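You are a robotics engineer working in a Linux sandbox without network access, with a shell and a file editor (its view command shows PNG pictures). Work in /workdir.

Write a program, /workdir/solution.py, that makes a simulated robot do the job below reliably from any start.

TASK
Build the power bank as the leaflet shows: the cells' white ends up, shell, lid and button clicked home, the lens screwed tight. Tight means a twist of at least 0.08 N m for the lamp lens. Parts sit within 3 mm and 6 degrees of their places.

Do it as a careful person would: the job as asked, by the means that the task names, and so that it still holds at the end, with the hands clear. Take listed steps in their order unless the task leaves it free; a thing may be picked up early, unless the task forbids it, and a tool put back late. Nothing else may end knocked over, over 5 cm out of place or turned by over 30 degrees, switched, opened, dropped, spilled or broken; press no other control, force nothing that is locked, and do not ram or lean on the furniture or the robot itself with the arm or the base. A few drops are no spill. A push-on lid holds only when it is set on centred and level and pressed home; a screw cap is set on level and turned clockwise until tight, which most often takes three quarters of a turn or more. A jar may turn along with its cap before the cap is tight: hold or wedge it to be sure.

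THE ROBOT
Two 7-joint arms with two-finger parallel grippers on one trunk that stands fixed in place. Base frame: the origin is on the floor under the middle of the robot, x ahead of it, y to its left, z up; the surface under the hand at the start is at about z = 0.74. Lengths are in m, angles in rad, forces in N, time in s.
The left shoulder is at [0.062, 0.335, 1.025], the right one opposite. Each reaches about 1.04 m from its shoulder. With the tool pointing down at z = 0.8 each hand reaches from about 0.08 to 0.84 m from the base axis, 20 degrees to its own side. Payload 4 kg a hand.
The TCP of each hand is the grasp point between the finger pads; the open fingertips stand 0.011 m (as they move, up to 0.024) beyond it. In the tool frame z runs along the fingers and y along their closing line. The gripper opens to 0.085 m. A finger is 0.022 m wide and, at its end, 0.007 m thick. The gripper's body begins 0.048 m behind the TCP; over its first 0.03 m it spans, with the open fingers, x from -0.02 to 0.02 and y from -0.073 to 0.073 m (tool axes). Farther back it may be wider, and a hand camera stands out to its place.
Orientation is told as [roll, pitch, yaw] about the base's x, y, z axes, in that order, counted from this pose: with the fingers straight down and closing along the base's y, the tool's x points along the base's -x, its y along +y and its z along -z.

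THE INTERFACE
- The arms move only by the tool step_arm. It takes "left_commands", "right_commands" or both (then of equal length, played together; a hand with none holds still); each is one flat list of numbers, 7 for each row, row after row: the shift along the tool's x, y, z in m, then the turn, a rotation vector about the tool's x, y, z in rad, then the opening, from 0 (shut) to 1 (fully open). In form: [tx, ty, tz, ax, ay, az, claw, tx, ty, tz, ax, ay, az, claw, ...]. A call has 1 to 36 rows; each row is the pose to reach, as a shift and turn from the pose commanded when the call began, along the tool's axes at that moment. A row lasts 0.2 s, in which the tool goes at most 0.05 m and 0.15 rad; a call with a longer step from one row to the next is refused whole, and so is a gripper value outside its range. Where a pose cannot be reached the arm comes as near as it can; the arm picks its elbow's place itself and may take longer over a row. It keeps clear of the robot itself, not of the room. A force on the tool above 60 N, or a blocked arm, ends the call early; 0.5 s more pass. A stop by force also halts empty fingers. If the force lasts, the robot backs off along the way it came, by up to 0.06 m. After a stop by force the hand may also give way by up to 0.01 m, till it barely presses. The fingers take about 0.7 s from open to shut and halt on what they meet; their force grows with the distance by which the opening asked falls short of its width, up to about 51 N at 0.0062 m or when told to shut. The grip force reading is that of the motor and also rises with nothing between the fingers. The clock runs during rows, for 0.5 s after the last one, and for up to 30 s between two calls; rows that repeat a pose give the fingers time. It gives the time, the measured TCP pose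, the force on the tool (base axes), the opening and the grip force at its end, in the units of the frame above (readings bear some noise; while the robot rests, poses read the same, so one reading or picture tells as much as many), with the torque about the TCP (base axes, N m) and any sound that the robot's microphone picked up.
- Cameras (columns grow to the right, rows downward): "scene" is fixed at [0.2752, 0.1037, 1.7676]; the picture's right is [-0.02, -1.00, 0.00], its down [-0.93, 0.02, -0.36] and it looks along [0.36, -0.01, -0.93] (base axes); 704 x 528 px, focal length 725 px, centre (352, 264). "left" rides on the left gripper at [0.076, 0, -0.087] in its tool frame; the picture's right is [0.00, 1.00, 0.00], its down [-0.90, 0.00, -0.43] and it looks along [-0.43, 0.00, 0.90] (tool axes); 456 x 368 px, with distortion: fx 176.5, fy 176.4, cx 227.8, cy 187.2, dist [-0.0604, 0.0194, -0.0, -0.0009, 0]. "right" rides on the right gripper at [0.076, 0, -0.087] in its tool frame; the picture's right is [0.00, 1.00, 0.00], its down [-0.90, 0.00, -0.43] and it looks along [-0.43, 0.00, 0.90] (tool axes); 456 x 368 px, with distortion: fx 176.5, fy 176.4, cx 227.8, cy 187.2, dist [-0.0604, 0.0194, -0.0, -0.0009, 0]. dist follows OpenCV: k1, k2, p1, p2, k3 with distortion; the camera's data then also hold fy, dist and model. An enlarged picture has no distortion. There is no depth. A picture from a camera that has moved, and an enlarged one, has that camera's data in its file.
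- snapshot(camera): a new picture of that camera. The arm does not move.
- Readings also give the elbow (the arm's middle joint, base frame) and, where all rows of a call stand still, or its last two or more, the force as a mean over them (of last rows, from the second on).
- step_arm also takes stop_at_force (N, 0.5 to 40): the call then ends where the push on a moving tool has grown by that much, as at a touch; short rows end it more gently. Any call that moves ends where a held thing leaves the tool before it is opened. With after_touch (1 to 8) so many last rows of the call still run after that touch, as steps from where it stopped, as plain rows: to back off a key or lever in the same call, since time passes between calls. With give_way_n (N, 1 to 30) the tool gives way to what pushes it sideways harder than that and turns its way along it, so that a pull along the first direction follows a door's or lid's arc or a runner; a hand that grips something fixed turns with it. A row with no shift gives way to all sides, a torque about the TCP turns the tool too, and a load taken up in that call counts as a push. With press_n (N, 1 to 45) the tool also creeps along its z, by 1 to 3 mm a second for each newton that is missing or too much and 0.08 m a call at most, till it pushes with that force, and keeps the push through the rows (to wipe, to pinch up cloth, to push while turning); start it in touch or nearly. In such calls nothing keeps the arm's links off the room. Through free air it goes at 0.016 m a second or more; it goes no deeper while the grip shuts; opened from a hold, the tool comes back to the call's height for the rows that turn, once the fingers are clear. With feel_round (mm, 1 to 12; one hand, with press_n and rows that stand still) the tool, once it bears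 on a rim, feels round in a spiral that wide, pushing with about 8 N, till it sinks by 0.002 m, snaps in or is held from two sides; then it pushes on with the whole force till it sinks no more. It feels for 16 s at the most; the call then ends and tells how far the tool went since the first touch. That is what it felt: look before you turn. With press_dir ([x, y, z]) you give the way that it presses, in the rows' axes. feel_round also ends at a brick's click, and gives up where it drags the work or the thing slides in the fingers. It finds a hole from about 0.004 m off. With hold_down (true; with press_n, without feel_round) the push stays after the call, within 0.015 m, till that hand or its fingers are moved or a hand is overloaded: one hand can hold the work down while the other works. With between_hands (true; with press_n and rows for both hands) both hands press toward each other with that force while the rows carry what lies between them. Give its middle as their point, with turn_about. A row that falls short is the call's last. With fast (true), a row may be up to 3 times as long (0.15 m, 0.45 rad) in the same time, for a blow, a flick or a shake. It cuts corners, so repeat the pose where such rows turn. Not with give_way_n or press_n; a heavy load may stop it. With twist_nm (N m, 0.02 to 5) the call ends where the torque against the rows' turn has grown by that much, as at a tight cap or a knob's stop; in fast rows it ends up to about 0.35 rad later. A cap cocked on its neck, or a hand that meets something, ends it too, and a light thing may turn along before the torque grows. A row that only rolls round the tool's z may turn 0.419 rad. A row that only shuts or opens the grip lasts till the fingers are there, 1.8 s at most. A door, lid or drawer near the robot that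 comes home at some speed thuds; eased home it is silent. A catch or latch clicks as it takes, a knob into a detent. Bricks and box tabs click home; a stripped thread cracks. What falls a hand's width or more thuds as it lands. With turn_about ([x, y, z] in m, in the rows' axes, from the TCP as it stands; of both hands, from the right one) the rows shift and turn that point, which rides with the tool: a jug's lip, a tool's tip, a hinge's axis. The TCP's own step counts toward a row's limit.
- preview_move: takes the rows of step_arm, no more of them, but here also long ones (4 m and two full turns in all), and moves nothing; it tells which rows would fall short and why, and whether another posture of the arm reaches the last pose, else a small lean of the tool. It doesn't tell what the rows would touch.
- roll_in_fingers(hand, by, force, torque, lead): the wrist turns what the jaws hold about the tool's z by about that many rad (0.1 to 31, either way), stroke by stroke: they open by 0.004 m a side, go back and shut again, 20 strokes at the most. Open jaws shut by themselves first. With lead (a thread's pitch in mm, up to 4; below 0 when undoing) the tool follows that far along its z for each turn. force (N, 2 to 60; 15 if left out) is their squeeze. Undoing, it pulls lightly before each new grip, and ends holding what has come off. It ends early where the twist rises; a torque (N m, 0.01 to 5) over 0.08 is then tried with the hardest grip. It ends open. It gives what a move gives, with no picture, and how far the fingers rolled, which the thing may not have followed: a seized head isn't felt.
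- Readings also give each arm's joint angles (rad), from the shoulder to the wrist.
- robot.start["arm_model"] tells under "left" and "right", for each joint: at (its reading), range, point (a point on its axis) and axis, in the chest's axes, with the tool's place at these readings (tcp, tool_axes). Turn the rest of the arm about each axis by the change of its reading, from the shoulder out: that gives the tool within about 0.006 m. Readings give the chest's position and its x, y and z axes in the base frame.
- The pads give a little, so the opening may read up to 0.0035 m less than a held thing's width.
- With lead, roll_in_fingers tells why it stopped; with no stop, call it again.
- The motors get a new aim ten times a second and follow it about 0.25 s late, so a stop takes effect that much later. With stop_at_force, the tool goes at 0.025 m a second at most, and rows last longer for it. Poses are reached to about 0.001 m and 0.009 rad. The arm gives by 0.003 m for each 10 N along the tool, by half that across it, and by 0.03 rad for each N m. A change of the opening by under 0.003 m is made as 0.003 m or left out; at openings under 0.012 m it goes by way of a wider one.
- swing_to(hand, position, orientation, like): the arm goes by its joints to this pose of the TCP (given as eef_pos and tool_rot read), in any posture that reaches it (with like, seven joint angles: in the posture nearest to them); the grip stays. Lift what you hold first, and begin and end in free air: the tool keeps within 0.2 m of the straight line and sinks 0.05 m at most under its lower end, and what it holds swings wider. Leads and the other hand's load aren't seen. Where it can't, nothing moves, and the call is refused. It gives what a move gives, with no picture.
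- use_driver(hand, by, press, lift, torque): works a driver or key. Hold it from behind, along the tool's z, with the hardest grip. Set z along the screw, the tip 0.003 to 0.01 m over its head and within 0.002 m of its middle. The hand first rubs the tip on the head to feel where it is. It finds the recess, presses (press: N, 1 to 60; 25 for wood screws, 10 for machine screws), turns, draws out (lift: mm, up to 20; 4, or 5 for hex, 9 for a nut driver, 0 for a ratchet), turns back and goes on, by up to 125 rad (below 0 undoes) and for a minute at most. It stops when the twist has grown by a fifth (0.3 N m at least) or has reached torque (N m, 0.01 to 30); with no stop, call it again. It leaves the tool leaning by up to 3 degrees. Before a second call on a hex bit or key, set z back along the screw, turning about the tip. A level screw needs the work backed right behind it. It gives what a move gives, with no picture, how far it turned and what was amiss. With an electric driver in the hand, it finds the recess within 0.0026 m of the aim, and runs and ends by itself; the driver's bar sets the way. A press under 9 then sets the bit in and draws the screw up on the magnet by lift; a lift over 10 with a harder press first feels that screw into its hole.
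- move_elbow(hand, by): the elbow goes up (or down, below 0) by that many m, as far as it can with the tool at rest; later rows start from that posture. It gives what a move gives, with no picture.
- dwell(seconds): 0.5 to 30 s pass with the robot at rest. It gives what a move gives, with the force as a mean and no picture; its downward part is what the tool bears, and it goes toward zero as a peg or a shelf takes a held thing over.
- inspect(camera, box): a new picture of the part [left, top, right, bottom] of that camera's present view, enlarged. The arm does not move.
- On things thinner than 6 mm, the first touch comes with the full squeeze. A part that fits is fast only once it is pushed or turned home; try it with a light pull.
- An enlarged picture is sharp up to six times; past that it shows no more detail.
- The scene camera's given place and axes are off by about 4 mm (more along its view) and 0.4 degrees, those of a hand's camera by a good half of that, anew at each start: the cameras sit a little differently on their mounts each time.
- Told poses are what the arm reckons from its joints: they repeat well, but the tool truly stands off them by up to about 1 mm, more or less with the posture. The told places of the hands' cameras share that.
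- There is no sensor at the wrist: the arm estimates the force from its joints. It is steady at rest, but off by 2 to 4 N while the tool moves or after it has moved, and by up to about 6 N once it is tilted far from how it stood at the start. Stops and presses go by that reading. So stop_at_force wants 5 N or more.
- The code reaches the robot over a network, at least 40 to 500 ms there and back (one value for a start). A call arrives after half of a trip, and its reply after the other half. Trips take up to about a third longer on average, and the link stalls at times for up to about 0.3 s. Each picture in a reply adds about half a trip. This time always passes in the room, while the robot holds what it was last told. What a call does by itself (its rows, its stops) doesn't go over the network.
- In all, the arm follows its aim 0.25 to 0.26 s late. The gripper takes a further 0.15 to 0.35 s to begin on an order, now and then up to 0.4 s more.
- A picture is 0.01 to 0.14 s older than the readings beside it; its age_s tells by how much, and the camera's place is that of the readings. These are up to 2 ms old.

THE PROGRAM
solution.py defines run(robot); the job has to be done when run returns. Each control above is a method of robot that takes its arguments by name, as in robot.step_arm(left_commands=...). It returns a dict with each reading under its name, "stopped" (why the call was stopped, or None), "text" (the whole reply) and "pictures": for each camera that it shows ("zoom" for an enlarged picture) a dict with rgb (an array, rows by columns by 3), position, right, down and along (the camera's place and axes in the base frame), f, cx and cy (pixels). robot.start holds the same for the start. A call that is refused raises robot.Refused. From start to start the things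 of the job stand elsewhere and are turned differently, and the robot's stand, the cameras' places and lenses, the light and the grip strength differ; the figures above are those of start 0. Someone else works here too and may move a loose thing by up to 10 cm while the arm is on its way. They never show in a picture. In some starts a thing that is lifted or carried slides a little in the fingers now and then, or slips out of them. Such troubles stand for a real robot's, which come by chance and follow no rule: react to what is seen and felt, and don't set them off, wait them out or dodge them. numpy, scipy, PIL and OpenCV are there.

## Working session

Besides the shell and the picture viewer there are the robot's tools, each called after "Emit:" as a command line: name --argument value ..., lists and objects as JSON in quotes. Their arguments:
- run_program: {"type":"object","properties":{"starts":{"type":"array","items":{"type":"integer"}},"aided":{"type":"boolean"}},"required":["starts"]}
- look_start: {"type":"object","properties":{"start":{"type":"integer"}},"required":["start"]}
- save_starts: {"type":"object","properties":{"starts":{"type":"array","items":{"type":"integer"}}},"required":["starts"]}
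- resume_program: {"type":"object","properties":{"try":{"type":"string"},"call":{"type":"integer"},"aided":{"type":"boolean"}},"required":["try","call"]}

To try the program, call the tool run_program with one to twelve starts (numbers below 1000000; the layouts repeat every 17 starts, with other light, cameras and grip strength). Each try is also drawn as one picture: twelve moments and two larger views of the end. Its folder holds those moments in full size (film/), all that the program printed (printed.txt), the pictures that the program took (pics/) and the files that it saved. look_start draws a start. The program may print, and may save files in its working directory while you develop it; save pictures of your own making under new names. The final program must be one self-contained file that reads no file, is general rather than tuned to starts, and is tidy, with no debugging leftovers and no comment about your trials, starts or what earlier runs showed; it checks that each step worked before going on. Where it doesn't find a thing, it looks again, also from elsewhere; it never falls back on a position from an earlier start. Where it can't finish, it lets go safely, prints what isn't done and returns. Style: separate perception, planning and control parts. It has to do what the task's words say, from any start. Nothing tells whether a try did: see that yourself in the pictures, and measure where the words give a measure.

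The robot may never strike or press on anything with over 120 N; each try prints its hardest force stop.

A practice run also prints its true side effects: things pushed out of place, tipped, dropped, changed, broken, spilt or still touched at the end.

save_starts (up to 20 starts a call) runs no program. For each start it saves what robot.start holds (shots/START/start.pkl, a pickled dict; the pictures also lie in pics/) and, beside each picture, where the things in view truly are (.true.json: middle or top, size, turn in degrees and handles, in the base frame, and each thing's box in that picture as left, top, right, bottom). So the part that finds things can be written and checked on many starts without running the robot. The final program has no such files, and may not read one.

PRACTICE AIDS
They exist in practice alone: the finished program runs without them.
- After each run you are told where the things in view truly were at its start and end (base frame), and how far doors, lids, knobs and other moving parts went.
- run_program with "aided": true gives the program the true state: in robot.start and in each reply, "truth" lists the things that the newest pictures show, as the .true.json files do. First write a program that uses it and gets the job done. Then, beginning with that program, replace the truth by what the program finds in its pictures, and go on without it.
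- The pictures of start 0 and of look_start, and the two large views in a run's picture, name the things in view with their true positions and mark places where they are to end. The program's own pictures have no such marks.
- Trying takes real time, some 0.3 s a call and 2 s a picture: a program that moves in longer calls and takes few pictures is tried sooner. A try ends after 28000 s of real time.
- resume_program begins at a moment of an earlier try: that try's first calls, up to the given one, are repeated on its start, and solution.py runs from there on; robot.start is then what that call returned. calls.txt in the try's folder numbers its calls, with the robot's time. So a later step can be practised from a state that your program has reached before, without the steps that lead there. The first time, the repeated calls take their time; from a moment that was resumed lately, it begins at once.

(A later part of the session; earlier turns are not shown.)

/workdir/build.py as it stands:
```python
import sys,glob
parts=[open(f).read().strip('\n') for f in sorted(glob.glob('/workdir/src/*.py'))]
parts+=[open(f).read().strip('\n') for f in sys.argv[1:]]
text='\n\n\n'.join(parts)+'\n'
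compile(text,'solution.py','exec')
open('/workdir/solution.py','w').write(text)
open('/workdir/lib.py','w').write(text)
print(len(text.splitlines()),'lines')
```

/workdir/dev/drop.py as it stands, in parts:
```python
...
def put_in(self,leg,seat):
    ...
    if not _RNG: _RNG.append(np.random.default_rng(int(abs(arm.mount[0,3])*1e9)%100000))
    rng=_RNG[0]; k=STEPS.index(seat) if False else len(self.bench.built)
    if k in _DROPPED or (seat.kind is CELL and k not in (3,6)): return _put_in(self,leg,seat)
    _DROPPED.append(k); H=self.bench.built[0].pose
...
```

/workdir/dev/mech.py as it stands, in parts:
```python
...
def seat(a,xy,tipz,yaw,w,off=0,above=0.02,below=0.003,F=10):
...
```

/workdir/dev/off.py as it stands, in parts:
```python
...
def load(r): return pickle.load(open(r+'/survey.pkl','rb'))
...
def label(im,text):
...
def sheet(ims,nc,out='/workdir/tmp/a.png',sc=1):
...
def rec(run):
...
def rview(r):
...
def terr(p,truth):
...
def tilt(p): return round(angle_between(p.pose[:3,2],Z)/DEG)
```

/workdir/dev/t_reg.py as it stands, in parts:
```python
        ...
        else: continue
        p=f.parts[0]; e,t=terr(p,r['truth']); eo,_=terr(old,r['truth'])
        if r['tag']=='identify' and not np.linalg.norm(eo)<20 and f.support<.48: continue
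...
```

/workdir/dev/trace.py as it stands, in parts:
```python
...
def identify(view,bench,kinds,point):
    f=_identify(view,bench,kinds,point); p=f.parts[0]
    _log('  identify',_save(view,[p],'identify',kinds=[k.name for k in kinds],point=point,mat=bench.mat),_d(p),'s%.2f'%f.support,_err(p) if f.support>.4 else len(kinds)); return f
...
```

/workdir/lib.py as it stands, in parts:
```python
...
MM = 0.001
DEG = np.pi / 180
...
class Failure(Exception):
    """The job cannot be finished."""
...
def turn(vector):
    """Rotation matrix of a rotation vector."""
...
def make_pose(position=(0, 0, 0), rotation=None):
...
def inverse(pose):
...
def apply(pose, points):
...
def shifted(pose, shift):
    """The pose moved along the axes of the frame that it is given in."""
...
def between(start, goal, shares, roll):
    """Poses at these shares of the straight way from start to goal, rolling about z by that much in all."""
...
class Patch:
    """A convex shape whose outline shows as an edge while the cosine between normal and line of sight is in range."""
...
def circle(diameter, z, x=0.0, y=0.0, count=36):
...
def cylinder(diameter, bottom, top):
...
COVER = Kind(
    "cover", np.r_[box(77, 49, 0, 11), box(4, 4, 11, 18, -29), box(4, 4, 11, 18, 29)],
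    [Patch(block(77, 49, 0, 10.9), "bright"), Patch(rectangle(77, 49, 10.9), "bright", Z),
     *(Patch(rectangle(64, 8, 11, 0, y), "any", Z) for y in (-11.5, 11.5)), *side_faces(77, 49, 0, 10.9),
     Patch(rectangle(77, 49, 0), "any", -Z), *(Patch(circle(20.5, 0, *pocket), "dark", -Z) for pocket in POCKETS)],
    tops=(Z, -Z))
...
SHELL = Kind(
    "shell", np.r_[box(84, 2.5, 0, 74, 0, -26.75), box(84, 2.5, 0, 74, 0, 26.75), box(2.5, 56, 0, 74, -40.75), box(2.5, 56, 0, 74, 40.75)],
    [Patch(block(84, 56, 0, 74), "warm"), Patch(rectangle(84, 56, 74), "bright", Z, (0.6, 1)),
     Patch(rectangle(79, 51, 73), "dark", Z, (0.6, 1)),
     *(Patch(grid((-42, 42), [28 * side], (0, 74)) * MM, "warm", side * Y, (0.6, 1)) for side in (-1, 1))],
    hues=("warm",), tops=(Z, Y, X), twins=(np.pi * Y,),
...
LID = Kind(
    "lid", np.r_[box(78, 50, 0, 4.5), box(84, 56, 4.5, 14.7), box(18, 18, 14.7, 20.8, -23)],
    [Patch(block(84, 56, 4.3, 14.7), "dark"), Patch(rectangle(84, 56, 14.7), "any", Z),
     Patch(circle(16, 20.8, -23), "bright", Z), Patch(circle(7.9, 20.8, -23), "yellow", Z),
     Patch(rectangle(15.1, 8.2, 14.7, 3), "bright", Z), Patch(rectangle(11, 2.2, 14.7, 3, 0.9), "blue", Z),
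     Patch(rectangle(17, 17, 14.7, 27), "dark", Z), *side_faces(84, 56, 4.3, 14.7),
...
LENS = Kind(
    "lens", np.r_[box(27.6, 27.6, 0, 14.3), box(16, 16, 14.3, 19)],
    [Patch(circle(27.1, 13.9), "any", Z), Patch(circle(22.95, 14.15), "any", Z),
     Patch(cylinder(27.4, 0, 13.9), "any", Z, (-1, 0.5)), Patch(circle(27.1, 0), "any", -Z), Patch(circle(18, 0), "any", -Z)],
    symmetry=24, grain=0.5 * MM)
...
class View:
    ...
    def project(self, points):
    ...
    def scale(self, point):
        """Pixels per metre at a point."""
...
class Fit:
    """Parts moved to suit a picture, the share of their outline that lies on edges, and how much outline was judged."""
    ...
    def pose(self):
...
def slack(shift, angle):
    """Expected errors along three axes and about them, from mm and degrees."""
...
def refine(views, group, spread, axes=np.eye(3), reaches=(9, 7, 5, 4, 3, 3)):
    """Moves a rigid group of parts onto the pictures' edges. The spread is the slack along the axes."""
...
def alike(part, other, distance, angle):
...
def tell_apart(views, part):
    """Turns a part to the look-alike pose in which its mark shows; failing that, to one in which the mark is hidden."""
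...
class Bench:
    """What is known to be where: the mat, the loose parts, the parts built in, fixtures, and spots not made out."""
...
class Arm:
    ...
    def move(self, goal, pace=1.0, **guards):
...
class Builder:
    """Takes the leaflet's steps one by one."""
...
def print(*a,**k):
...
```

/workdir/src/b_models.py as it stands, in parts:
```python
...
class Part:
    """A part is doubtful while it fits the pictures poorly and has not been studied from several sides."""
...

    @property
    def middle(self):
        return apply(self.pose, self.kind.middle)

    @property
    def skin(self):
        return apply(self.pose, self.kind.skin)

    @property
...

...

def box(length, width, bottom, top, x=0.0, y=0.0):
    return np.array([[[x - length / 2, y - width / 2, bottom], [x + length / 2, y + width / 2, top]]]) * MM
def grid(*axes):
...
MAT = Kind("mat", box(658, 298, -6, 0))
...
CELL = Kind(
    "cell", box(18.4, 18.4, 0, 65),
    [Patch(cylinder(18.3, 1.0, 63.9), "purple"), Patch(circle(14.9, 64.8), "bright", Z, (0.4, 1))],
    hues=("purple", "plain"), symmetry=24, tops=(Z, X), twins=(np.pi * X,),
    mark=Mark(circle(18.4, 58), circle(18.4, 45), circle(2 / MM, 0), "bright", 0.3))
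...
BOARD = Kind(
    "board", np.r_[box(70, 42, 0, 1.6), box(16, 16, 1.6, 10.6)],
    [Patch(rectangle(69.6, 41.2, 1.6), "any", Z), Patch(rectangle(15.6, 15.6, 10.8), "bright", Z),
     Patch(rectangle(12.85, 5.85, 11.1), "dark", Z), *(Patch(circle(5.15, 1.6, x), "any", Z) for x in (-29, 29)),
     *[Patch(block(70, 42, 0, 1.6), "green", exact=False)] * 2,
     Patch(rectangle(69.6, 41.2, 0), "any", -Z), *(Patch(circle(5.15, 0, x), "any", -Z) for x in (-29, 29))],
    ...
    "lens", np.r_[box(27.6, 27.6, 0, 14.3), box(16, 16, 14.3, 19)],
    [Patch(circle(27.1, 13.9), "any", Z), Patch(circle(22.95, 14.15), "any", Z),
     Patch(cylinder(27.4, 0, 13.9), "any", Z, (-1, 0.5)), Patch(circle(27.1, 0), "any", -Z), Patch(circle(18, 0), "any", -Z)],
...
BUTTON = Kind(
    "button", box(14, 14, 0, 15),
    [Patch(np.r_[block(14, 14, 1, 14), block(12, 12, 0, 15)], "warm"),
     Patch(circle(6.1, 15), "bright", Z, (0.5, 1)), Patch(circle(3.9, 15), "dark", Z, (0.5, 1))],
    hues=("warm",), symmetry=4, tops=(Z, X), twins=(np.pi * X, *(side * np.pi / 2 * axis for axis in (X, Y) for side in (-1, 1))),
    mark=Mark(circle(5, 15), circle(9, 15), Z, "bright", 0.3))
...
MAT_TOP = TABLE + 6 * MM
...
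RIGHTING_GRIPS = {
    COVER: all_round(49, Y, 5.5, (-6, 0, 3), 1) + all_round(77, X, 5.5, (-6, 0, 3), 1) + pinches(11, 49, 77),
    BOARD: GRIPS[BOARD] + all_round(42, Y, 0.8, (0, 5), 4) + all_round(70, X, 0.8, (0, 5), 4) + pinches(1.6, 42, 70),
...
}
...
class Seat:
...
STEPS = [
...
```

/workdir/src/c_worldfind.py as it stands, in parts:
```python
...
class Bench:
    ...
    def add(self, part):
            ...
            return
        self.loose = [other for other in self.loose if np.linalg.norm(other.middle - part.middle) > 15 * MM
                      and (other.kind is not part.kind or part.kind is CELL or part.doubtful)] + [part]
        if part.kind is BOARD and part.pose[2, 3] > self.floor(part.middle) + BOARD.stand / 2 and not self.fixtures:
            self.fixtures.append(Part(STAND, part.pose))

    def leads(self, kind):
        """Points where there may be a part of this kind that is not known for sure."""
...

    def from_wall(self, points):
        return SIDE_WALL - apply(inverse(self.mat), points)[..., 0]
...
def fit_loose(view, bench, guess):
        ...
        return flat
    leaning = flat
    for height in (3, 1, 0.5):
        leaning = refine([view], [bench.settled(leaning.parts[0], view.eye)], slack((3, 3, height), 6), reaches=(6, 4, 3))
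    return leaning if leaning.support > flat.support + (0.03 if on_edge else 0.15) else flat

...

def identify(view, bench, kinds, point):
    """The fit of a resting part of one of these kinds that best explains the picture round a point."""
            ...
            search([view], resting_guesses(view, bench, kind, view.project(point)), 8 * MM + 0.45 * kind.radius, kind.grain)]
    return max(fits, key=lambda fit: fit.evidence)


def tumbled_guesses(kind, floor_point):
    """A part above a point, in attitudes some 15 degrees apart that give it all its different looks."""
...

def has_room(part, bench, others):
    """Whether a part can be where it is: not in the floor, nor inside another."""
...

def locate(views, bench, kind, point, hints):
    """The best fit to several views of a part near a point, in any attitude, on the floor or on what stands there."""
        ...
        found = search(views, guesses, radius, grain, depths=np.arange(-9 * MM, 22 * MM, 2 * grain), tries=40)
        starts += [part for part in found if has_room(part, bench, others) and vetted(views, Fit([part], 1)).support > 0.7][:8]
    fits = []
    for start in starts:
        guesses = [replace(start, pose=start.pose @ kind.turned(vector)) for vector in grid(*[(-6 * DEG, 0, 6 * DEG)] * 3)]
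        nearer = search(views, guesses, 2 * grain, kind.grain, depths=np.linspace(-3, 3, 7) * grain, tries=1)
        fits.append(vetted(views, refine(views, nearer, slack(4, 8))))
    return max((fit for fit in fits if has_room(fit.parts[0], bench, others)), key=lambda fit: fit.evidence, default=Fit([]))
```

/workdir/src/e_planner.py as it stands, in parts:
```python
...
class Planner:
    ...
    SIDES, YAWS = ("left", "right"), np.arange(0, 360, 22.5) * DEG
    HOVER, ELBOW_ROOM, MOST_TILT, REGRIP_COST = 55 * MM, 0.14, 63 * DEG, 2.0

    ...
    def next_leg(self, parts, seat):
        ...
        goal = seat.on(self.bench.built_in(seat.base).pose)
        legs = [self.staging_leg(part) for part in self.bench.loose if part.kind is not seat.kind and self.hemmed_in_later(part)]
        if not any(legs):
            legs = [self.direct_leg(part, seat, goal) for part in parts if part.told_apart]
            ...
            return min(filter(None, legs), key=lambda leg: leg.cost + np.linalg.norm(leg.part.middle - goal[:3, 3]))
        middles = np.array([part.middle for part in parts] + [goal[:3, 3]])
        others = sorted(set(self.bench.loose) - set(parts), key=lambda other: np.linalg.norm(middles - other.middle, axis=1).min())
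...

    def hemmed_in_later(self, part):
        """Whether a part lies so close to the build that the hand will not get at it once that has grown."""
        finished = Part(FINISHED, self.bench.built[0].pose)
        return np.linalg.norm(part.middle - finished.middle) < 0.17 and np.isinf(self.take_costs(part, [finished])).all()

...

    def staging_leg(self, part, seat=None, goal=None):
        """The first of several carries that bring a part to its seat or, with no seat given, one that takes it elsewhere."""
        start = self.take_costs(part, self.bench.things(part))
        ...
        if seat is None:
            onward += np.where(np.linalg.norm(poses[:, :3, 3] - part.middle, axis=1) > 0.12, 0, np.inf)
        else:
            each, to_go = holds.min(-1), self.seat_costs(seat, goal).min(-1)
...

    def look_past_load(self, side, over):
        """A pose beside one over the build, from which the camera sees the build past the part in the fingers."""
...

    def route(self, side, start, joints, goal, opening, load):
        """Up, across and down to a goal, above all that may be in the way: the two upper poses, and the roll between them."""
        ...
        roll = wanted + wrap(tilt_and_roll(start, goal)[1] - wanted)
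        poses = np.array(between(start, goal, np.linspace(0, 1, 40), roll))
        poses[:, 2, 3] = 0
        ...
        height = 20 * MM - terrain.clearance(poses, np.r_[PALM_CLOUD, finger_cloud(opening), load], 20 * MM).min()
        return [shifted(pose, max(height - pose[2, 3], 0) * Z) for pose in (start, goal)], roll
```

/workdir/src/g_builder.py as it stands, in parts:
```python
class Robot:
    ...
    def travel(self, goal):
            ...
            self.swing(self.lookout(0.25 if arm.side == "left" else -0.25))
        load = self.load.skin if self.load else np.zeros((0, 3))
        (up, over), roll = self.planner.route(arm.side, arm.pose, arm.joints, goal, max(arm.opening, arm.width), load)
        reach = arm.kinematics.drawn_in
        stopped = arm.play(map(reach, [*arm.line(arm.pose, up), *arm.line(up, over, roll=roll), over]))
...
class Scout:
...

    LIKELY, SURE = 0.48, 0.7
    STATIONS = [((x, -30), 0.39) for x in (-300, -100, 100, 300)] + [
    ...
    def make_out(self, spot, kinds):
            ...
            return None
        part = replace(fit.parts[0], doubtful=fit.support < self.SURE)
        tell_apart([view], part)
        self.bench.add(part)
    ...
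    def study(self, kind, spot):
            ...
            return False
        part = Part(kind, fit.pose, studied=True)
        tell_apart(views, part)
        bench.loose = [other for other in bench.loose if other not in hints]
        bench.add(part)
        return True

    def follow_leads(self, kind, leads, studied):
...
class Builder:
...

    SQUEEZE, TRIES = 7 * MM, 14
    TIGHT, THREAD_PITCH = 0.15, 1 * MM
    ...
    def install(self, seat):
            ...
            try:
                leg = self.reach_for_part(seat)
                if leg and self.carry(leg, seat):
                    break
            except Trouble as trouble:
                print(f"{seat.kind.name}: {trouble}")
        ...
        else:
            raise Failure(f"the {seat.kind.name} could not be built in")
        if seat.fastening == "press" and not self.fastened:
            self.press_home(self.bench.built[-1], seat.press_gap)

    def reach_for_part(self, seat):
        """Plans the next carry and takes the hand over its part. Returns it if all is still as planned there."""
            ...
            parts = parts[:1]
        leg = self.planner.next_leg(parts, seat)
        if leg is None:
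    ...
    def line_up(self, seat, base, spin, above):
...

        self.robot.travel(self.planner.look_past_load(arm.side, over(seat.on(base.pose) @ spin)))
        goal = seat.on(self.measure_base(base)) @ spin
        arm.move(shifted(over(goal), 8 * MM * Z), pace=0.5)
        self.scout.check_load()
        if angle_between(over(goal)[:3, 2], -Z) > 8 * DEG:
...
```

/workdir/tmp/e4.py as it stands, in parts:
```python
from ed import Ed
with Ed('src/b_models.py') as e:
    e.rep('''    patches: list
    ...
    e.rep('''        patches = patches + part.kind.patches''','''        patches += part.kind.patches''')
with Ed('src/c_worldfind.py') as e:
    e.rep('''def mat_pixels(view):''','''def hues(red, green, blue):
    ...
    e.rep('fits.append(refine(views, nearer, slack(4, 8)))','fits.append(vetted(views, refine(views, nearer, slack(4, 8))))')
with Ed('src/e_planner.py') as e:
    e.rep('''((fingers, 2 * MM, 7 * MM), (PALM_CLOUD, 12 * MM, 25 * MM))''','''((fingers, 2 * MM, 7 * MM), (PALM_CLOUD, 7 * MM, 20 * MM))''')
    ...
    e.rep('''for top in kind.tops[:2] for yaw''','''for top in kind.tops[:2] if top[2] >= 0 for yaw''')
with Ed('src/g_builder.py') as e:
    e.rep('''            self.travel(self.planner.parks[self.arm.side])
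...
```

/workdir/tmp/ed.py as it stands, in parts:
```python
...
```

```bash
cd /workdir/tmp && cat > e1.py <<'EOF'
from ed import Ed
with Ed('src/b_models.py') as e:
    e.rep('''    @property
    def body(self):
        return self.pose, self.kind.boxes
''','''    @property
    def body(self):
        return self.pose, self.kind.boxes

    def contains(self, points):
        local = apply(inverse(self.pose), points)[..., None, :]
        return ((self.kind.boxes[:, 0] < local) & (local < self.kind.boxes[:, 1])).all(-1).any(-1)
''')
with Ed('src/c_worldfind.py') as e:
    e.cut('def has_room(','def locate(','')
    e.rep('''    def from_wall(self, points):''','''    def in_seat(self, part, seat):
        return any(alike(part, Part(seat.kind, seat.on(base.pose)), 4 * MM, 6 * DEG)
                   for base in self.built if base.kind is seat.base and part.kind is seat.kind)

    def has_room(self, part, others):
        """Whether a part can be where it is, give or take a nudge: in a seat, or else neither in the floor nor in another."""
        skin, nudges = part.skin, 4 * MM * grid(*[(-1, 0, 1)] * 3)[:, None]
        clashes = [(other.contains(skin[::3] + nudges).any(1) | part.contains(other.skin[::3] - nudges).any(1)).all()
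                   for other in others
                   if not other.doubtful and np.linalg.norm(other.middle - part.middle) < other.kind.radius + part.kind.radius]
        above_floor = (skin[:, 2] - self.floor(skin, -4 * MM)).min() > -5 * MM
        return above_floor and not any(clashes) or any(self.in_seat(part, seat) for seat in STEPS)

    def from_wall(self, points):''')
    e.rep('''    return max(fits, key=lambda fit: fit.evidence)


def tumbled''','''    return best_possible(fits, bench, view.parts)


def tumbled''')
    e.rep('''def identify(view''','''def best_possible(fits, bench, others):
    ranked = sorted(fits, key=lambda fit: -fit.evidence)
    return next((fit for fit in ranked if bench.has_room(fit.parts[0], others)), Fit([]))


def identify(view''')
    e.rep('''        starts += [part for part in found if has_room(part, bench, others) and vetted(views, Fit([part], 1)).support > 0.7][:8]
''','''        likely = (part for part in found if vetted(views, Fit([part], 1)).support > 0.7 and bench.has_room(part, others, 8 * MM))
        starts += itertools.islice(likely, 8)
''')
    e.rep('''    return max((fit for fit in fits if has_room(fit.parts[0], bench, others)), key=lambda fit: fit.evidence, default=Fit([]))''','''    return best_possible(fits, bench, others)''')
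    e.rep('def has_room(self, part, others):','def has_room(self, part, others, nudge=4 * MM):')
    e.rep('skin, nudges = part.skin, 4 * MM * grid','skin, nudges = part.skin, nudge * grid')
    e.rep('.min() > -5 * MM\n','.min() > -1.2 * nudge\n')
    e.cut('        self.loose = [other for other in self.loose if np.linalg','        if part.kind is BOARD and','''        self.loose = [other for other in self.loose if np.linalg.norm(other.middle - part.middle) > 15 * MM
                      and (other.kind is not part.kind or part.kind is CELL or part.doubtful)] + [part]
        self.drop_spares(part.kind)
''')
    e.rep('''    def leads(self, kind):''','''    def drop_spares(self, kind):
        """Forgets doubtful parts of a kind once all are accounted for, and any loose ones once all are built in."""
        needed = sum(seat.kind is kind for seat in STEPS) - sum(part.kind is kind for part in self.built)
        sure = [part for part in self.loose if part.kind is kind and not part.doubtful and needed]
        if len(sure) >= needed:
            self.loose = [part for part in self.loose if part.kind is not kind or part in sure]

    def leads(self, kind):''')
with Ed('src/e_planner.py') as e:
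    e.cut('        middles = np.array([part.middle for part in parts]','    def hemmed_in_later','''        crowded = np.array([part.middle for part in parts] + [goal[:3, 3]])
        gaps = {other: np.linalg.norm(crowded - other.middle, axis=1).min() for other in self.bench.loose if other not in parts}
        in_the_way = sorted((other for other in gaps if gaps[other] < self.HAND_ROOM and not other.doubtful), key=gaps.get)
        return next(filter(None, (self.staging_leg(other, away_from=crowded) for other in in_the_way)), None)

''')
    e.rep('''        legs = [self.staging_leg(part) for part in self.bench.loose if part.kind is not seat.kind and self.hemmed_in_later(part)]
''','''        legs = [self.staging_leg(part, away_from=goal[None, :3, 3]) for part in self.bench.loose
                if part.kind is not seat.kind and not part.doubtful and self.hemmed_in_later(part)]
''')
    e.rep('''    def staging_leg(self, part, seat=None, goal=None):
        """The first of several carries that bring a part to its seat or, with no seat given, one that takes it elsewhere."""''',
    '''    def staging_leg(self, part, seat=None, goal=None, away_from=None):
        """The first of several carries that bring a part to its seat, or else one that takes it away from some points."""''')
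    e.rep('''            onward += np.where(np.linalg.norm(poses[:, :3, 3] - part.middle, axis=1) > 0.12, 0, np.inf)
''','''            gaps = np.linalg.norm(poses[:, None, :2, 3] - away_from[:, :2], axis=-1).min(1)
            onward += np.where(gaps > self.HAND_ROOM + 0.02, 0, np.inf)
''')
    e.rep('''    HOVER, ELBOW_ROOM, MOST_TILT, REGRIP_COST = 55 * MM, 0.14, 63 * DEG, 2.0''','''    HOVER, HAND_ROOM, ELBOW_ROOM, MOST_TILT, REGRIP_COST = 55 * MM, 0.15, 0.14, 63 * DEG, 2.0''')
    e.rep('''        return np.linalg.norm(part.middle - finished.middle) < 0.17 and np''','''        return np.linalg.norm(part.middle - finished.middle) < self.HAND_ROOM and np''')
    e.cut('    def look_past_load','    def route','''    def look_past_load(self, side, over, opening, load):
        """A pose beside one over the build, from which the camera sees the build past the part in the fingers."""
        poses = np.array([over @ make_pose([-aside, 0, -0.025]) for aside in (0.065, 0.045, 0.025)])
        poses[:, 2, 3] = np.maximum(poses[:, 2, 3], self.safe_height(poses, opening, load))
        return poses[np.isfinite(self.strain(side, poses)).argmax()]

    def safe_height(self, poses, opening, load):
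        """The height at which hand and load clear the bench in all these poses, wherever a loose part may be put."""
        terrain = Terrain(self.bench, self.bench.things())
        tallest = max([MAT_TOP, *(part.skin[:, 2].max() for part in self.bench.loose)])
        terrain.heights = np.where(terrain.heights > 1.5, tallest, np.maximum(terrain.heights, tallest)).astype(np.float32)
        points = np.concatenate([PALM_CLOUD, finger_cloud(opening), *([load.skin] if load else [])])
        return 20 * MM + (poses[:, 2, 3] - terrain.clearance(poses, points, 20 * MM)).max()

''')
    e.cut('        poses = np.array(between(start, goal, np.linspace(0, 1, 40), roll))','        return [shifted(pose, max(height','''        height = self.safe_height(np.array(between(start, goal, np.linspace(0, 1, 40), roll)), opening, load)
''')
with Ed('src/g_builder.py') as e:
    e.rep('''        load = self.load.skin if self.load else np.zeros((0, 3))
        (up, over), roll = self.planner.route(arm.side, arm.pose, arm.joints, goal, max(arm.opening, arm.width), load)
''','''        (up, over), roll = self.planner.route(arm.side, arm.pose, arm.joints, goal, max(arm.opening, arm.width), self.load)
''')
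    e.rep('''        self.robot.travel(self.planner.look_past_load(arm.side, over(seat.on(base.pose) @ spin)))
        goal = seat.on(self.measure_base(base)) @ spin
        arm.move(shifted(over(goal), 8 * MM * Z), pace=0.5)
''','''        self.robot.travel(self.planner.look_past_load(arm.side, over(seat.on(base.pose) @ spin), arm.width, load))
        goal = seat.on(self.measure_base(base)) @ spin
        self.robot.travel(shifted(over(goal), 8 * MM * Z))
''')
    e.rep('LIKELY, SURE = 0.48, 0.7','LIKELY, SURE, SURE_FROM_ALL_SIDES = 0.48, 0.7, 0.62')
    e.rep('''        part = replace(fit.parts[0], doubtful=fit.support < self.SURE)
''','''        upside_down = fit.parts[0].kind in RIGHTING_GRIPS and fit.pose[2, 2] < 0
        part = replace(fit.parts[0], doubtful=fit.support < self.SURE or upside_down)
''')
    e.rep('''        part = Part(kind, fit.pose, studied=True)
        tell_apart(views, part)
        bench.loose = [other for other in bench.loose if other not in hints]
        bench.add(part)
        return True
''','''        sure = fit.support > self.SURE_FROM_ALL_SIDES
        part = Part(kind, fit.pose, doubtful=not sure, studied=sure)
        tell_apart(views, part)
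        bench.loose = [other for other in bench.loose if other not in hints]
        bench.add(part)
        return sure
''')
    e.rep('''                leg = self.reach_for_part(seat)
                if leg and self.carry(leg, seat):
                    break
''','''                parts = self.candidates(seat.kind)
                if self.adopt(parts, seat):
                    break
                leg = self.reach_for(parts, seat) if parts else None
                if leg and self.carry(leg, seat):
                    break
''')
    e.rep('''            raise Failure(f"the {seat.kind.name} could not be built in")
''','''            raise Failure(f"the {seat.kind.name} could not be built in")
        self.bench.drop_spares(seat.kind)
''')
    e.cut('    def reach_for_part(self, seat):','        leg = self.planner.next_leg(parts, seat)','''    def candidates(self, kind):
        """Seeks what has gone missing; returns loose parts of a kind, at least one of which has been looked at well."""
        while self.missed:
            self.scout.seek_near(*self.missed.pop())
        parts = self.scout.find(kind)
        if any(part.told_apart for part in parts):
            return parts
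        self.scout.examine(parts[0])
        if parts[0] in self.bench.loose:
            return parts[:1]
        self.missed.append((kind, parts[0].middle))
        return []

    def adopt(self, parts, seat):
        """Counts a part that has dropped into its seat as built in, unless it has to be held to be fastened."""
        for part in parts:
            if part.told_apart and seat.fastening in (None, "press") and self.bench.in_seat(part, seat):
                self.bench.loose.remove(part)
                self.bench.built.append(Part(seat.kind, seat.on(self.bench.built_in(seat.base).pose)))
                self.fastened = False
                return True
        return False

    def reach_for(self, parts, seat):
        """Plans the next carry and takes the hand over its part. Returns it if all is still as planned there."""
''')
    e.rep('SQUEEZE, TRIES = 7 * MM, 14','SQUEEZE, TRIES = 7 * MM, 20')
EOF
python3 e1.py; cd ..; sed -i 's/    f=_identify(view,bench,kinds,point); p=f.parts\[0\]/    f=_identify(view,bench,kinds,point)\n    if not f.parts: _log("  identify",_save(view,[],"identify",kinds=[k.name for k in kinds],point=point,mat=bench.mat),"none"); return f\n    p=f.parts[0]/' dev/trace.py; sed -i 's/        p=f.parts\[0\]; e,t=/        if not f.parts:\n            if np.linalg.norm(terr(old,r["truth"])[0])<20: print(run,n,old.kind.name,"NONE")\n            continue\n        p=f.parts[0]; e,t=/' dev/t_reg.py; python3 build.py; timeout 550 python3 dev/t_reg.py '020_start5[12]' 2>&1 | tail -40
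```

```text
1942 lines
020_start51 86 shell NONE
020_start51 87 shell NONE
020_start51 90 shell NONE
020_start51 97 shell NONE
020_start51 119 identify lid lid s0.47 new [-6.7  2.6  2.8] 169 old [-6.9  2.8  3.2] 169 true 10
020_start51 128 identify lid lid s0.56 new [-2.8  4.5  3.4] 8 old [-2.8  4.5  3.5] 8 true 10
020_start52 100 shell NONE
020_start52 101 shell NONE
('identify', 'board') 6 [0.88 0.89 0.96]
('identify', 'button') 5 [0.9  0.92 1.  ]
('identify', 'cell') 42 [0.77 0.93 0.97]
('identify', 'cover') 6 [0.96 0.96 0.98]
('identify', 'holder') 2 [1. 1. 1.]
('identify', 'lens') 16 [0.79 0.85 0.9 ]
('identify', 'lid') 6 [0.47 0.52 0.84]
('identify', 'shell') 6 [0.72 0.8  0.98]
('seen', 'board') 6 [0.96 0.97 0.97]
('seen', 'button') 5 [1. 1. 1.]
('seen', 'cell') 42 [0.57 1.   1.  ]
('seen', 'cover') 6 [0.95 0.98 1.  ]
('seen', 'holder') 2 [1. 1. 1.]
('seen', 'lens') 16 [1. 1. 1.]
('seen', 'lid') 6 [0.47 0.73 1.  ]
('seen', 'shell') 6 [0.74 0.87 1.  ]
57.111045360565186
```

```bash
cd /workdir; cat > tmp/t1.py <<'EOF'
import sys; sys.path.insert(0,'/workdir/dev')
from off import *
import os
ims=[]
for path in sorted(glob.glob('/workdir/runs/01[78]_*')+glob.glob('/workdir/runs/020_*')):
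    run=os.path.basename(path); k=0
    for n,r in rec(run).items():
        if r['tag'] in('identify','held') and r['parts'] and r['parts'][0][0]=='lens':
            v,(p,)=rview(r); e,t=terr(p,r['truth'])
            if not np.linalg.norm(e)<10: continue
            if t<5 and k>0: continue
            k+=1
            c=v.project(p.middle); R=.026*v.scale(p.middle)
            im=cv2.warpAffine(v.rgb.astype(np.uint8),np.array([[120/R,0,120-c[0]*120/R],[0,120/R,120-c[1]*120/R]]),(240,240),flags=cv2.INTER_CUBIC)
            ims.append(label(im,'%s %d t%d/%d'%(run[:3]+run[9:],n,t,tilt(p))))
sheet(ims[:24],6)
EOF
python3 tmp/t1.py
```

```text
(no output)
```

View /workdir/tmp/a.png

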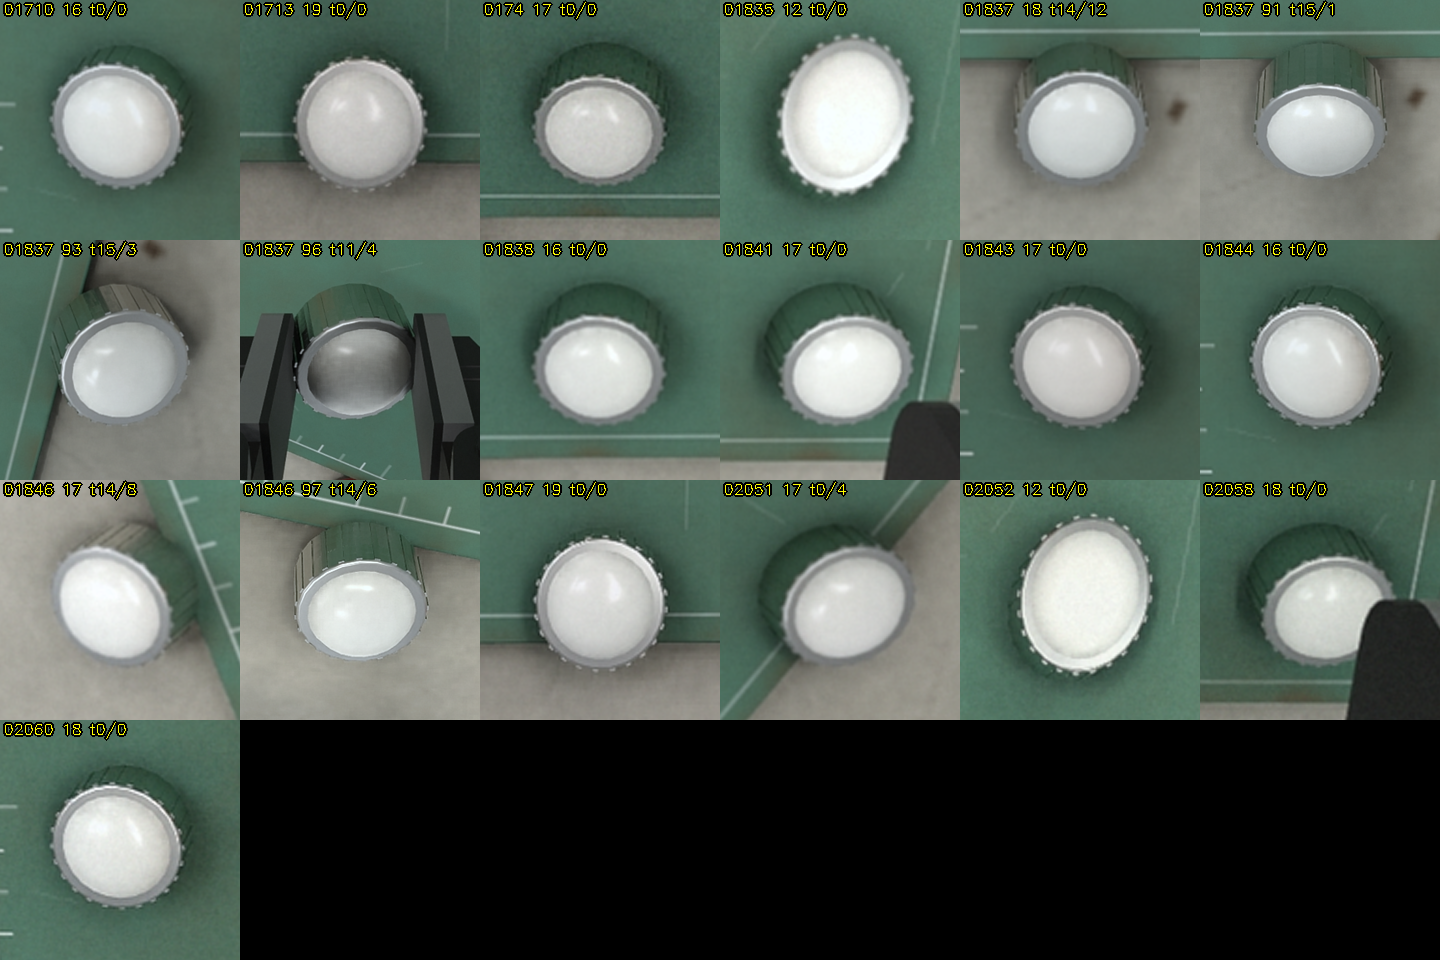

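```bash
cd /workdir; cat > tmp/t1.py <<'EOF'
import sys; sys.path.insert(0,'/workdir/dev')
from off import *
import os
V=[]
for path in sorted(glob.glob('/workdir/runs/01[678]_*')+glob.glob('/workdir/runs/020_*')):
    run=os.path.basename(path); k=0
    for n,r in rec(run).items():
        if r['tag'] in('identify',) and r['parts'] and r['parts'][0][0]=='lens':
            v,(p,)=rview(r); e,t=terr(p,r['truth'])
            if not np.linalg.norm(e)<10: continue
            k+=1
            if k<4: V.append((run,n,r,v,p,t))
def dome(d,z0,top): return np.concatenate([circle(d*np.cos(a),z0+(top-z0)*np.sin(a)) for a in np.arange(0,90,10)*DEG])
base=list(LENS.patches)
for name,pt,more in [('flat',base[1],[]),*[('dome %.1f %.1f %.1f'%a,Patch(dome(*a),'any',Z),[]) for a in [(22.95,14.15,19),(22.95,14.15,20),(22.95,14.6,19),(22.8,14,19)]],
   ('dome+side',Patch(dome(22.95,14.15,19),'any',Z),[Patch(cylinder(27.4,0,13.9),'any',Z,(0.5,1))])]:
    LENS.patches=[base[0],pt,*base[2:],*more]; S=[];T=[]
    for run,n,r,v,p,t in V:
        f=identify(v,Bench(r['mat']),[LENS],r['point']); e,_=terr(f.parts[0],r['truth'])
        S.append((f.support,abs(tilt(f.parts[0])-t),np.linalg.norm(e))) if t<5 else T.append('%.2f/%d'%(f.support,tilt(f.parts[0])))
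    S=np.array(S); print(name,np.percentile(S[:,0],[0,10,50]),S[:,1:].max(0),S[:,1:].mean(0),*T)
EOF
python3 tmp/t1.py
```

```text
flat [0.72 0.84 0.89] [4.   2.26] [0.24 1.02] 0.93/12 0.56/2 0.57/8 0.63/8 0.54/3
dome 22.9 14.2 19.0 [0.79 0.83 0.88] [0.   2.11] [0.   0.97] 0.89/13 0.61/4 0.59/7 0.66/6 0.64/9
dome 22.9 14.2 20.0 [0.72 0.8  0.85] [3.   2.35] [0.07 1.04] 0.83/14 0.63/6 0.57/7 0.64/3 0.68/8
dome 22.9 14.6 19.0 [0.66 0.76 0.84] [0.   2.21] [0.   1.03] 0.85/15 0.62/4 0.55/7 0.62/2 0.68/7
dome 22.8 14.0 19.0 [0.79 0.83 0.88] [4.   2.19] [0.16 1.  ] 0.92/12 0.60/4 0.61/6 0.68/7 0.60/9
dome+side [0.72 0.75 0.81] [3.   2.11] [0.07 1.03] 0.88/14 0.48/0 0.62/8 0.55/0 0.46/0
```

```bash
cd /workdir/tmp && cat > e1.py <<'EOF'
from ed import Ed
with Ed('src/b_models.py') as e:
    e.rep('Patch(circle(22.95, 14.15), "any", Z),','Patch(dome(22.95, 14.15, 19), "any", Z),')
    e.rep('''def box(length''','''def dome(diameter, bottom, top):
    return np.concatenate([circle(diameter * np.cos(a), bottom + (top - bottom) * np.sin(a)) for a in np.arange(0, 90, 10) * DEG])


def box(length''')
with Ed('src/c_worldfind.py') as e:
    e.cut('    leaning = flat\n','    return leaning if','''    fits = []
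    for angle in (0, 12 * DEG) if on_edge else (0,):
        fit = Fit([bench.leaned(flat.parts[0], angle)])
        for height in (3, 1, 0.5):
            fit = refine([view], [bench.settled(fit.parts[0], view.eye)], slack((3, 3, height), 6), reaches=(6, 4, 3))
        fits.append(fit)
    leaning = max(fits, key=lambda fit: fit.support)
''')
    e.rep('''    def in_seat(self''','''    def leaned(self, part, angle):
        """The part tilted outward over the nearest edge of the mat, about the middle of its top."""
        local = apply(inverse(self.mat), part.middle)
        axis = (MAT.high - np.abs(local))[:2].argmin()
        rotation = turn(angle * np.sign(local[axis]) * np.cross(Z, self.mat[:3, axis]))
        pivot = np.r_[part.middle[:2], part.skin[:, 2].max() - 4 * MM]
        return replace(part, pose=make_pose(pivot - rotation @ pivot, rotation) @ part.pose)

    def in_seat(self''')
EOF
python3 e1.py; cd ..; python3 build.py; cat > tmp/t1.py <<'EOF'
import sys; sys.path.insert(0,'/workdir/dev')
from off import *
import os
for path in sorted(glob.glob('/workdir/runs/01[678]_*')+glob.glob('/workdir/runs/020_*')):
    run=os.path.basename(path); k=0
    for n,r in rec(run).items():
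        if r['tag'] in('identify',) and r['parts']:
            v,(p,)=rview(r); e,t=terr(p,r['truth']); b=Bench(r['mat'])
            if not np.linalg.norm(e)<10 or not b.on_edge(p) or p.kind is CELL: continue
            f=identify(v,b,[p.kind],r['point'])
            if f.parts and (f.support<.75 or abs(min(tilt(f.parts[0]),180-tilt(f.parts[0]))-t)>2 and p.kind is not BUTTON): print(run,n,p.kind.name,'s%.2f'%f.support,tilt(f.parts[0]),'old',tilt(p),'true',t,terr(f.parts[0],r['truth'])[0].round(1))
EOF
python3 tmp/t1.py
```

```text
1958 lines
018_start37 91 lens s0.61 4 old 1 true 15 [-0.3  2.6  1.7]
018_start46 97 lens s0.72 16 old 6 true 14 [1.7 0.1 1.6]
020_start51 119 lid s0.55 170 old 169 true 10 [-7.9  2.   0.9]
020_start51 128 lid s0.57 9 old 8 true 10 [-3.1  4.6  4.1]
```

```bash
cd /workdir; python3 - <<'EOF'
s=open('dev/drop.py').read()
s=s.replace("(seat.kind is CELL and k not in (3,6))","seat.kind is CELL")
s=s.replace("k=STEPS.index(seat) if False else len(self.bench.built)","k=seat.kind.name")
s+='''Builder.TRIES=12
_install=Builder.install
def install(self,seat):
    try: _install(self,seat)
    except (Failure,Trouble) as f:
        print('FAILED',f); self.missed=[]
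        if seat.kind in (COVER,SHELL,LID): raise
Builder.install=install
'''
open('dev/drop.py','w').write(s)
EOF
python3 build.py dev/trace.py dev/drop.py
```

```text
2082 lines
```

Emit:
run_program --starts '[53,54,55,56]' --aided true

```text
start 53: the program ran to its end; ended at 3484 s after 1333 calls; force stops 0; side effects: none; picture: runs/021_start53/film.png
truly, at the start (base frame, m): lithium cell middle [0.428, 0.212, 0.749], turned -91.0 degrees; lithium cell middle [0.51, -0.149, 0.778], turned 161.0 degrees; lithium cell middle [0.484, 0.054, 0.778], turned 152.0 degrees; lithium cell middle [0.75, 0.042, 0.778], turned 120.0 degrees; lithium cell middle [0.621, 0.121, 0.778], turned -26.0 degrees; lithium cell middle [0.632, 0.228, 0.778], turned -99.0 degrees; contact cover middle [0.707, -0.049, 0.755], turned -39.0 degrees; charging board middle [0.685, -0.23, 0.759], turned -90.0 degrees; power bank shell middle [0.611, -0.283, 0.774], turned 96.0 degrees; power bank lid middle [0.629, -0.403, 0.756], turned -37.0 degrees; power button middle [0.48, -0.301, 0.753], turned 157.0 degrees; lamp lens middle [0.531, -0.078, 0.755], turned 40.0 degrees; cell holder middle [0.595, -0.07, 0.756], turned -90.0 degrees; green work mat middle [0.61, -0.07, 0.747], turned -90.0 degrees
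truly, at the end (base frame, m): lithium cell middle [0.584, -0.045, 0.783], turned 85.0 degrees; lithium cell middle [0.607, -0.07, 0.783], turned 176.0 degrees; lithium cell middle [0.585, -0.069, 0.783], turned 104.0 degrees; lithium cell middle [0.607, -0.046, 0.783], turned 47.0 degrees; lithium cell middle [0.607, -0.093, 0.783], turned 5.0 degrees; lithium cell middle [0.584, -0.094, 0.783], turned -39.0 degrees; contact cover middle [0.596, -0.07, 0.818], turned 90.0 degrees; charging board middle [0.596, -0.07, 0.825], turned -91.0 degrees; power bank shell middle [0.596, -0.07, 0.795], turned 90.0 degrees; power bank lid middle [0.596, -0.07, 0.838], turned -90.0 degrees; power button middle [0.596, -0.097, 0.844], turned 90.0 degrees; lamp lens middle [0.53, -0.02, 0.755], turned -56.0 degrees; mini computer middle [0.492, 0.547, 0.774], turned -90.0 degrees; white plug middle [0.377, 0.519, 0.751], turned -90.0 degrees; white plug middle [0.377, 0.611, 0.751], turned -90.0 degrees; white lead middle [0.283, 0.565, 0.749]
#371 cover: thrown
#442 board: thrown
#530 shell: thrown
#626 lid: thrown
#864 lens: thrown
#1252 FAILED the lens could not be built in
#1267 button: thrown
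calls 1333 sim 3484 cpu 690 elbow-wall 0.12

start 54: the program ran to its end; ended at 1865 s after 828 calls; force stops 0; side effects: none; picture: runs/021_start54/film.png
truly, at the start (base frame, m): lithium cell middle [0.463, 0.356, 0.778], turned -162.0 degrees; lithium cell middle [0.53, 0.448, 0.778], turned -130.0 degrees; lithium cell middle [0.532, 0.191, 0.778], turned -20.0 degrees; lithium cell middle [0.706, 0.095, 0.778], turned -45.0 degrees; lithium cell middle [0.667, 0.251, 0.778], turned 96.0 degrees; lithium cell middle [0.706, 0.383, 0.778], turned 11.0 degrees; contact cover middle [0.732, 0.274, 0.755], turned 83.0 degrees; charging board middle [0.685, -0.03, 0.759], turned -90.0 degrees; power bank shell middle [0.565, -0.08, 0.774], turned 135.0 degrees; power bank lid middle [0.719, -0.167, 0.756], turned -166.0 degrees; power button middle [0.45, -0.139, 0.749], turned -113.0 degrees; lamp lens middle [0.606, -0.212, 0.752], turned 45.0 degrees; cell holder middle [0.595, 0.13, 0.756], turned -90.0 degrees
truly, at the end (base frame, m): lithium cell middle [0.584, 0.13, 0.783], turned -161.0 degrees; lithium cell middle [0.585, 0.107, 0.783], turned 32.0 degrees; lithium cell middle [0.607, 0.154, 0.783], turned -97.0 degrees; lithium cell middle [0.748, 0.1, 0.755], turned -83.0 degrees; lithium cell middle [0.607, 0.131, 0.783], turned 94.0 degrees; lithium cell middle [0.607, 0.107, 0.783], turned -79.0 degrees; contact cover middle [0.596, 0.131, 0.818], turned -90.0 degrees; charging board middle [0.596, 0.131, 0.825], turned -90.0 degrees; power bank shell middle [0.565, -0.08, 0.774], turned 135.0 degrees; power bank lid middle [0.719, -0.167, 0.756], turned -166.0 degrees; power button middle [0.45, -0.139, 0.749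], turned -113.0 degrees; lamp lens middle [0.606, -0.212, 0.752], turned 45.0 degrees; mini computer middle [0.492, 0.747, 0.774], turned -90.0 degrees; white plug middle [0.377, 0.719, 0.751], turned -90.0 degrees; white lead middle [0.284, 0.765, 0.749]; white plug middle [0.377, 0.811, 0.751], turned -90.0 degrees
#49 cell: the fingers did not get hold of the cell
#93 cell: the fingers did not get hold of the cell
#192 cell: stopped in row 14 (left hand): the held thing left the tool; the commanded pose is now the measured one
#296 cell: there is no way to take it
#332 cell: there is no way to take it
#364 cell: there is no way to take it
#400 cell: there is no way to take it
#436 cell: there is no way to take it
#472 cell: there is no way to take it
#504 cell: there is no way to take it
#506 FAILED the cell could not be built in
#544 cover: thrown
#625 board: stopped in row 15 (left hand): the held thing left the tool; the commanded pose is now the measured one
#826 FAILED the shell could not be built in
#826 Stopped: the shell could not be built in. Not done: shell, lid, lens, button.
calls 828 sim 1865 cpu 433 elbow-wall 0.15

start 55: the program ran to its end; ended at 1451 s after 669 calls; force stops 0; side effects: none; picture: runs/021_start55/film.png
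truly, at the start (base frame, m): lithium cell middle [0.546, -0.153, 0.778], turned 162.0 degrees; lithium cell middle [0.576, 0.231, 0.778], turned 134.0 degrees; lithium cell middle [0.576, 0.016, 0.778], turned -45.0 degrees; lithium cell middle [0.719, -0.105, 0.778], turned 100.0 degrees; lithium cell middle [0.684, 0.09, 0.778], turned 14.0 degrees; lithium cell middle [0.666, 0.266, 0.778], turned 144.0 degrees; contact cover middle [0.753, 0.06, 0.755], turned 167.0 degrees; charging board middle [0.735, -0.18, 0.759], turned -90.0 degrees; power bank shell middle [0.624, -0.134, 0.774], turned -82.0 degrees; power bank lid middle [0.731, -0.346, 0.756], turned -118.0 degrees; power button middle [0.541, -0.367, 0.747], turned -167.0 degrees; lamp lens middle [0.582, -0.317, 0.755], turned 116.0 degrees; cell holder middle [0.645, -0.02, 0.756], turned -90.0 degrees; green work mat middle [0.66, -0.02, 0.747], turned -90.0 degrees
truly, at the end (base frame, m): lithium cell middle [0.656, -0.02, 0.783], turned 165.0 degrees; lithium cell middle [0.656, 0.004, 0.783], turned 58.0 degrees; lithium cell middle [0.634, 0.004, 0.783], turned -49.0 degrees; lithium cell middle [0.657, -0.044, 0.783], turned 172.0 degrees; lithium cell middle [0.633, -0.02, 0.783], turned 28.0 degrees; lithium cell middle [0.634, -0.044, 0.783], turned -169.0 degrees; contact cover middle [0.645, -0.02, 0.818], turned 90.0 degrees; charging board middle [0.735, -0.18, 0.759], turned -90.0 degrees; power bank shell middle [0.623, 0.076, 0.788], turned 40.0 degrees; power bank lid middle [0.731, -0.346, 0.756], turned -118.0 degrees; power button middle [0.541, -0.367, 0.747], turned -167.0 degrees; lamp lens middle [0.582, -0.317, 0.755], turned 116.0 degrees; white plug middle [0.427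, 0.569, 0.751], turned -90.0 degrees; mini computer middle [0.542, 0.597, 0.774], turned -90.0 degrees; white lead middle [0.334, 0.615, 0.749]; brown work mat middle [0.43, 0.825, 0.747], turned -90.0 degrees
#160 cell: the fingers did not get hold of the cell
#229 cover: thrown
#357 FAILED the board could not be built in
#394 shell: thrown
#432 shell: there is no way to take it
#458 shell: there is no way to take it
#481 shell: there is no way to take it
#507 shell: there is no way to take it
#535 shell: there is no way to take it
#562 shell: there is no way to take it
#589 shell: there is no way to take it
#612 shell: there is no way to take it
#638 shell: there is no way to take it
#665 shell: there is no way to take it
#667 FAILED the shell could not be built in
#667 Stopped: the shell could not be built in. Not done: shell, lid, lens, button.
calls 669 sim 1451 cpu 223 elbow-wall 0.27

start 56: the program ran to its end; ended at 2563 s after 1064 calls; force stops 0; side effects: none; picture: runs/021_start56/film.png
truly, at the start (base frame, m): lithium cell middle [0.502, 0.219, 0.778], turned 95.0 degrees; lithium cell middle [0.428, 0.482, 0.749], turned 83.0 degrees; lithium cell middle [0.47, 0.344, 0.778], turned -174.0 degrees; lithium cell middle [0.752, -0.026, 0.778], turned -47.0 degrees; lithium cell middle [0.632, 0.039, 0.778], turned 99.0 degrees; lithium cell middle [0.716, 0.386, 0.778], turned 79.0 degrees; contact cover middle [0.718, 0.159, 0.755], turned 121.0 degrees; charging board middle [0.685, -0.03, 0.759], turned -90.0 degrees; power bank shell middle [0.565, -0.035, 0.783], turned -94.0 degrees; power bank lid middle [0.74, -0.173, 0.756], turned -172.0 degrees; power button middle [0.507, -0.106, 0.753], turned 71.0 degrees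; lamp lens middle [0.496, 0.076, 0.755], turned 90.0 degrees; cell holder middle [0.595, 0.13, 0.756], turned -90.0 degrees; green work mat middle [0.61, 0.13, 0.747], turned -90.0 degrees; power bank leaflet middle [0.875, 0.13, 0.873], turned -90.0 degrees
truly, at the end (base frame, m): lithium cell middle [0.584, 0.13, 0.783], turned 112.0 degrees; lithium cell middle [0.584, 0.154, 0.783], turned 20.0 degrees; lithium cell middle [0.607, 0.106, 0.783], turned 97.0 degrees; lithium cell middle [0.584, 0.106, 0.783], turned 60.0 degrees; lithium cell middle [0.607, 0.13, 0.783], turned 115.0 degrees; contact cover middle [0.607, 0.13, 0.824], turned -91.0 degrees; charging board middle [0.642, 0.139, 0.752], turned -89.0 degrees; power bank shell middle [0.562, -0.02, 0.783], turned 112.0 degrees; power bank lid middle [0.74, -0.173, 0.756], turned -172.0 degrees; power button middle [0.507, -0.106, 0.753], turned 71.0 degrees; lamp lens middle [0.512, 0.281, 0.755], turned 105.0 degrees
#228 cover: thrown
#311 board: thrown
#531 board: there is no way to take it
#584 board: there is no way to take it
#638 board: there is no way to take it
#690 board: there is no way to take it
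#743 board: there is no way to take it
#795 board: there is no way to take it
#797 FAILED the board could not be built in
#816 shell: thrown
#871 shell: the cover does not show where it was
#892 shell: the cover does not show where it was
#913 shell: the cover does not show where it was
#934 shell: the cover does not show where it was
#955 shell: the cover does not show where it was
#976 shell: the cover does not show where it was
#997 shell: the cover does not show where it was
#1018 shell: the cover does not show where it was
#1039 shell: the cover does not show where it was
#1060 shell: the cover does not show where it was
#1062 FAILED the shell could not be built in
#1062 Stopped: the shell could not be built in. Not done: shell, lid, lens, button.
calls 1064 sim 2563 cpu 894 elbow-wall 0.15
```

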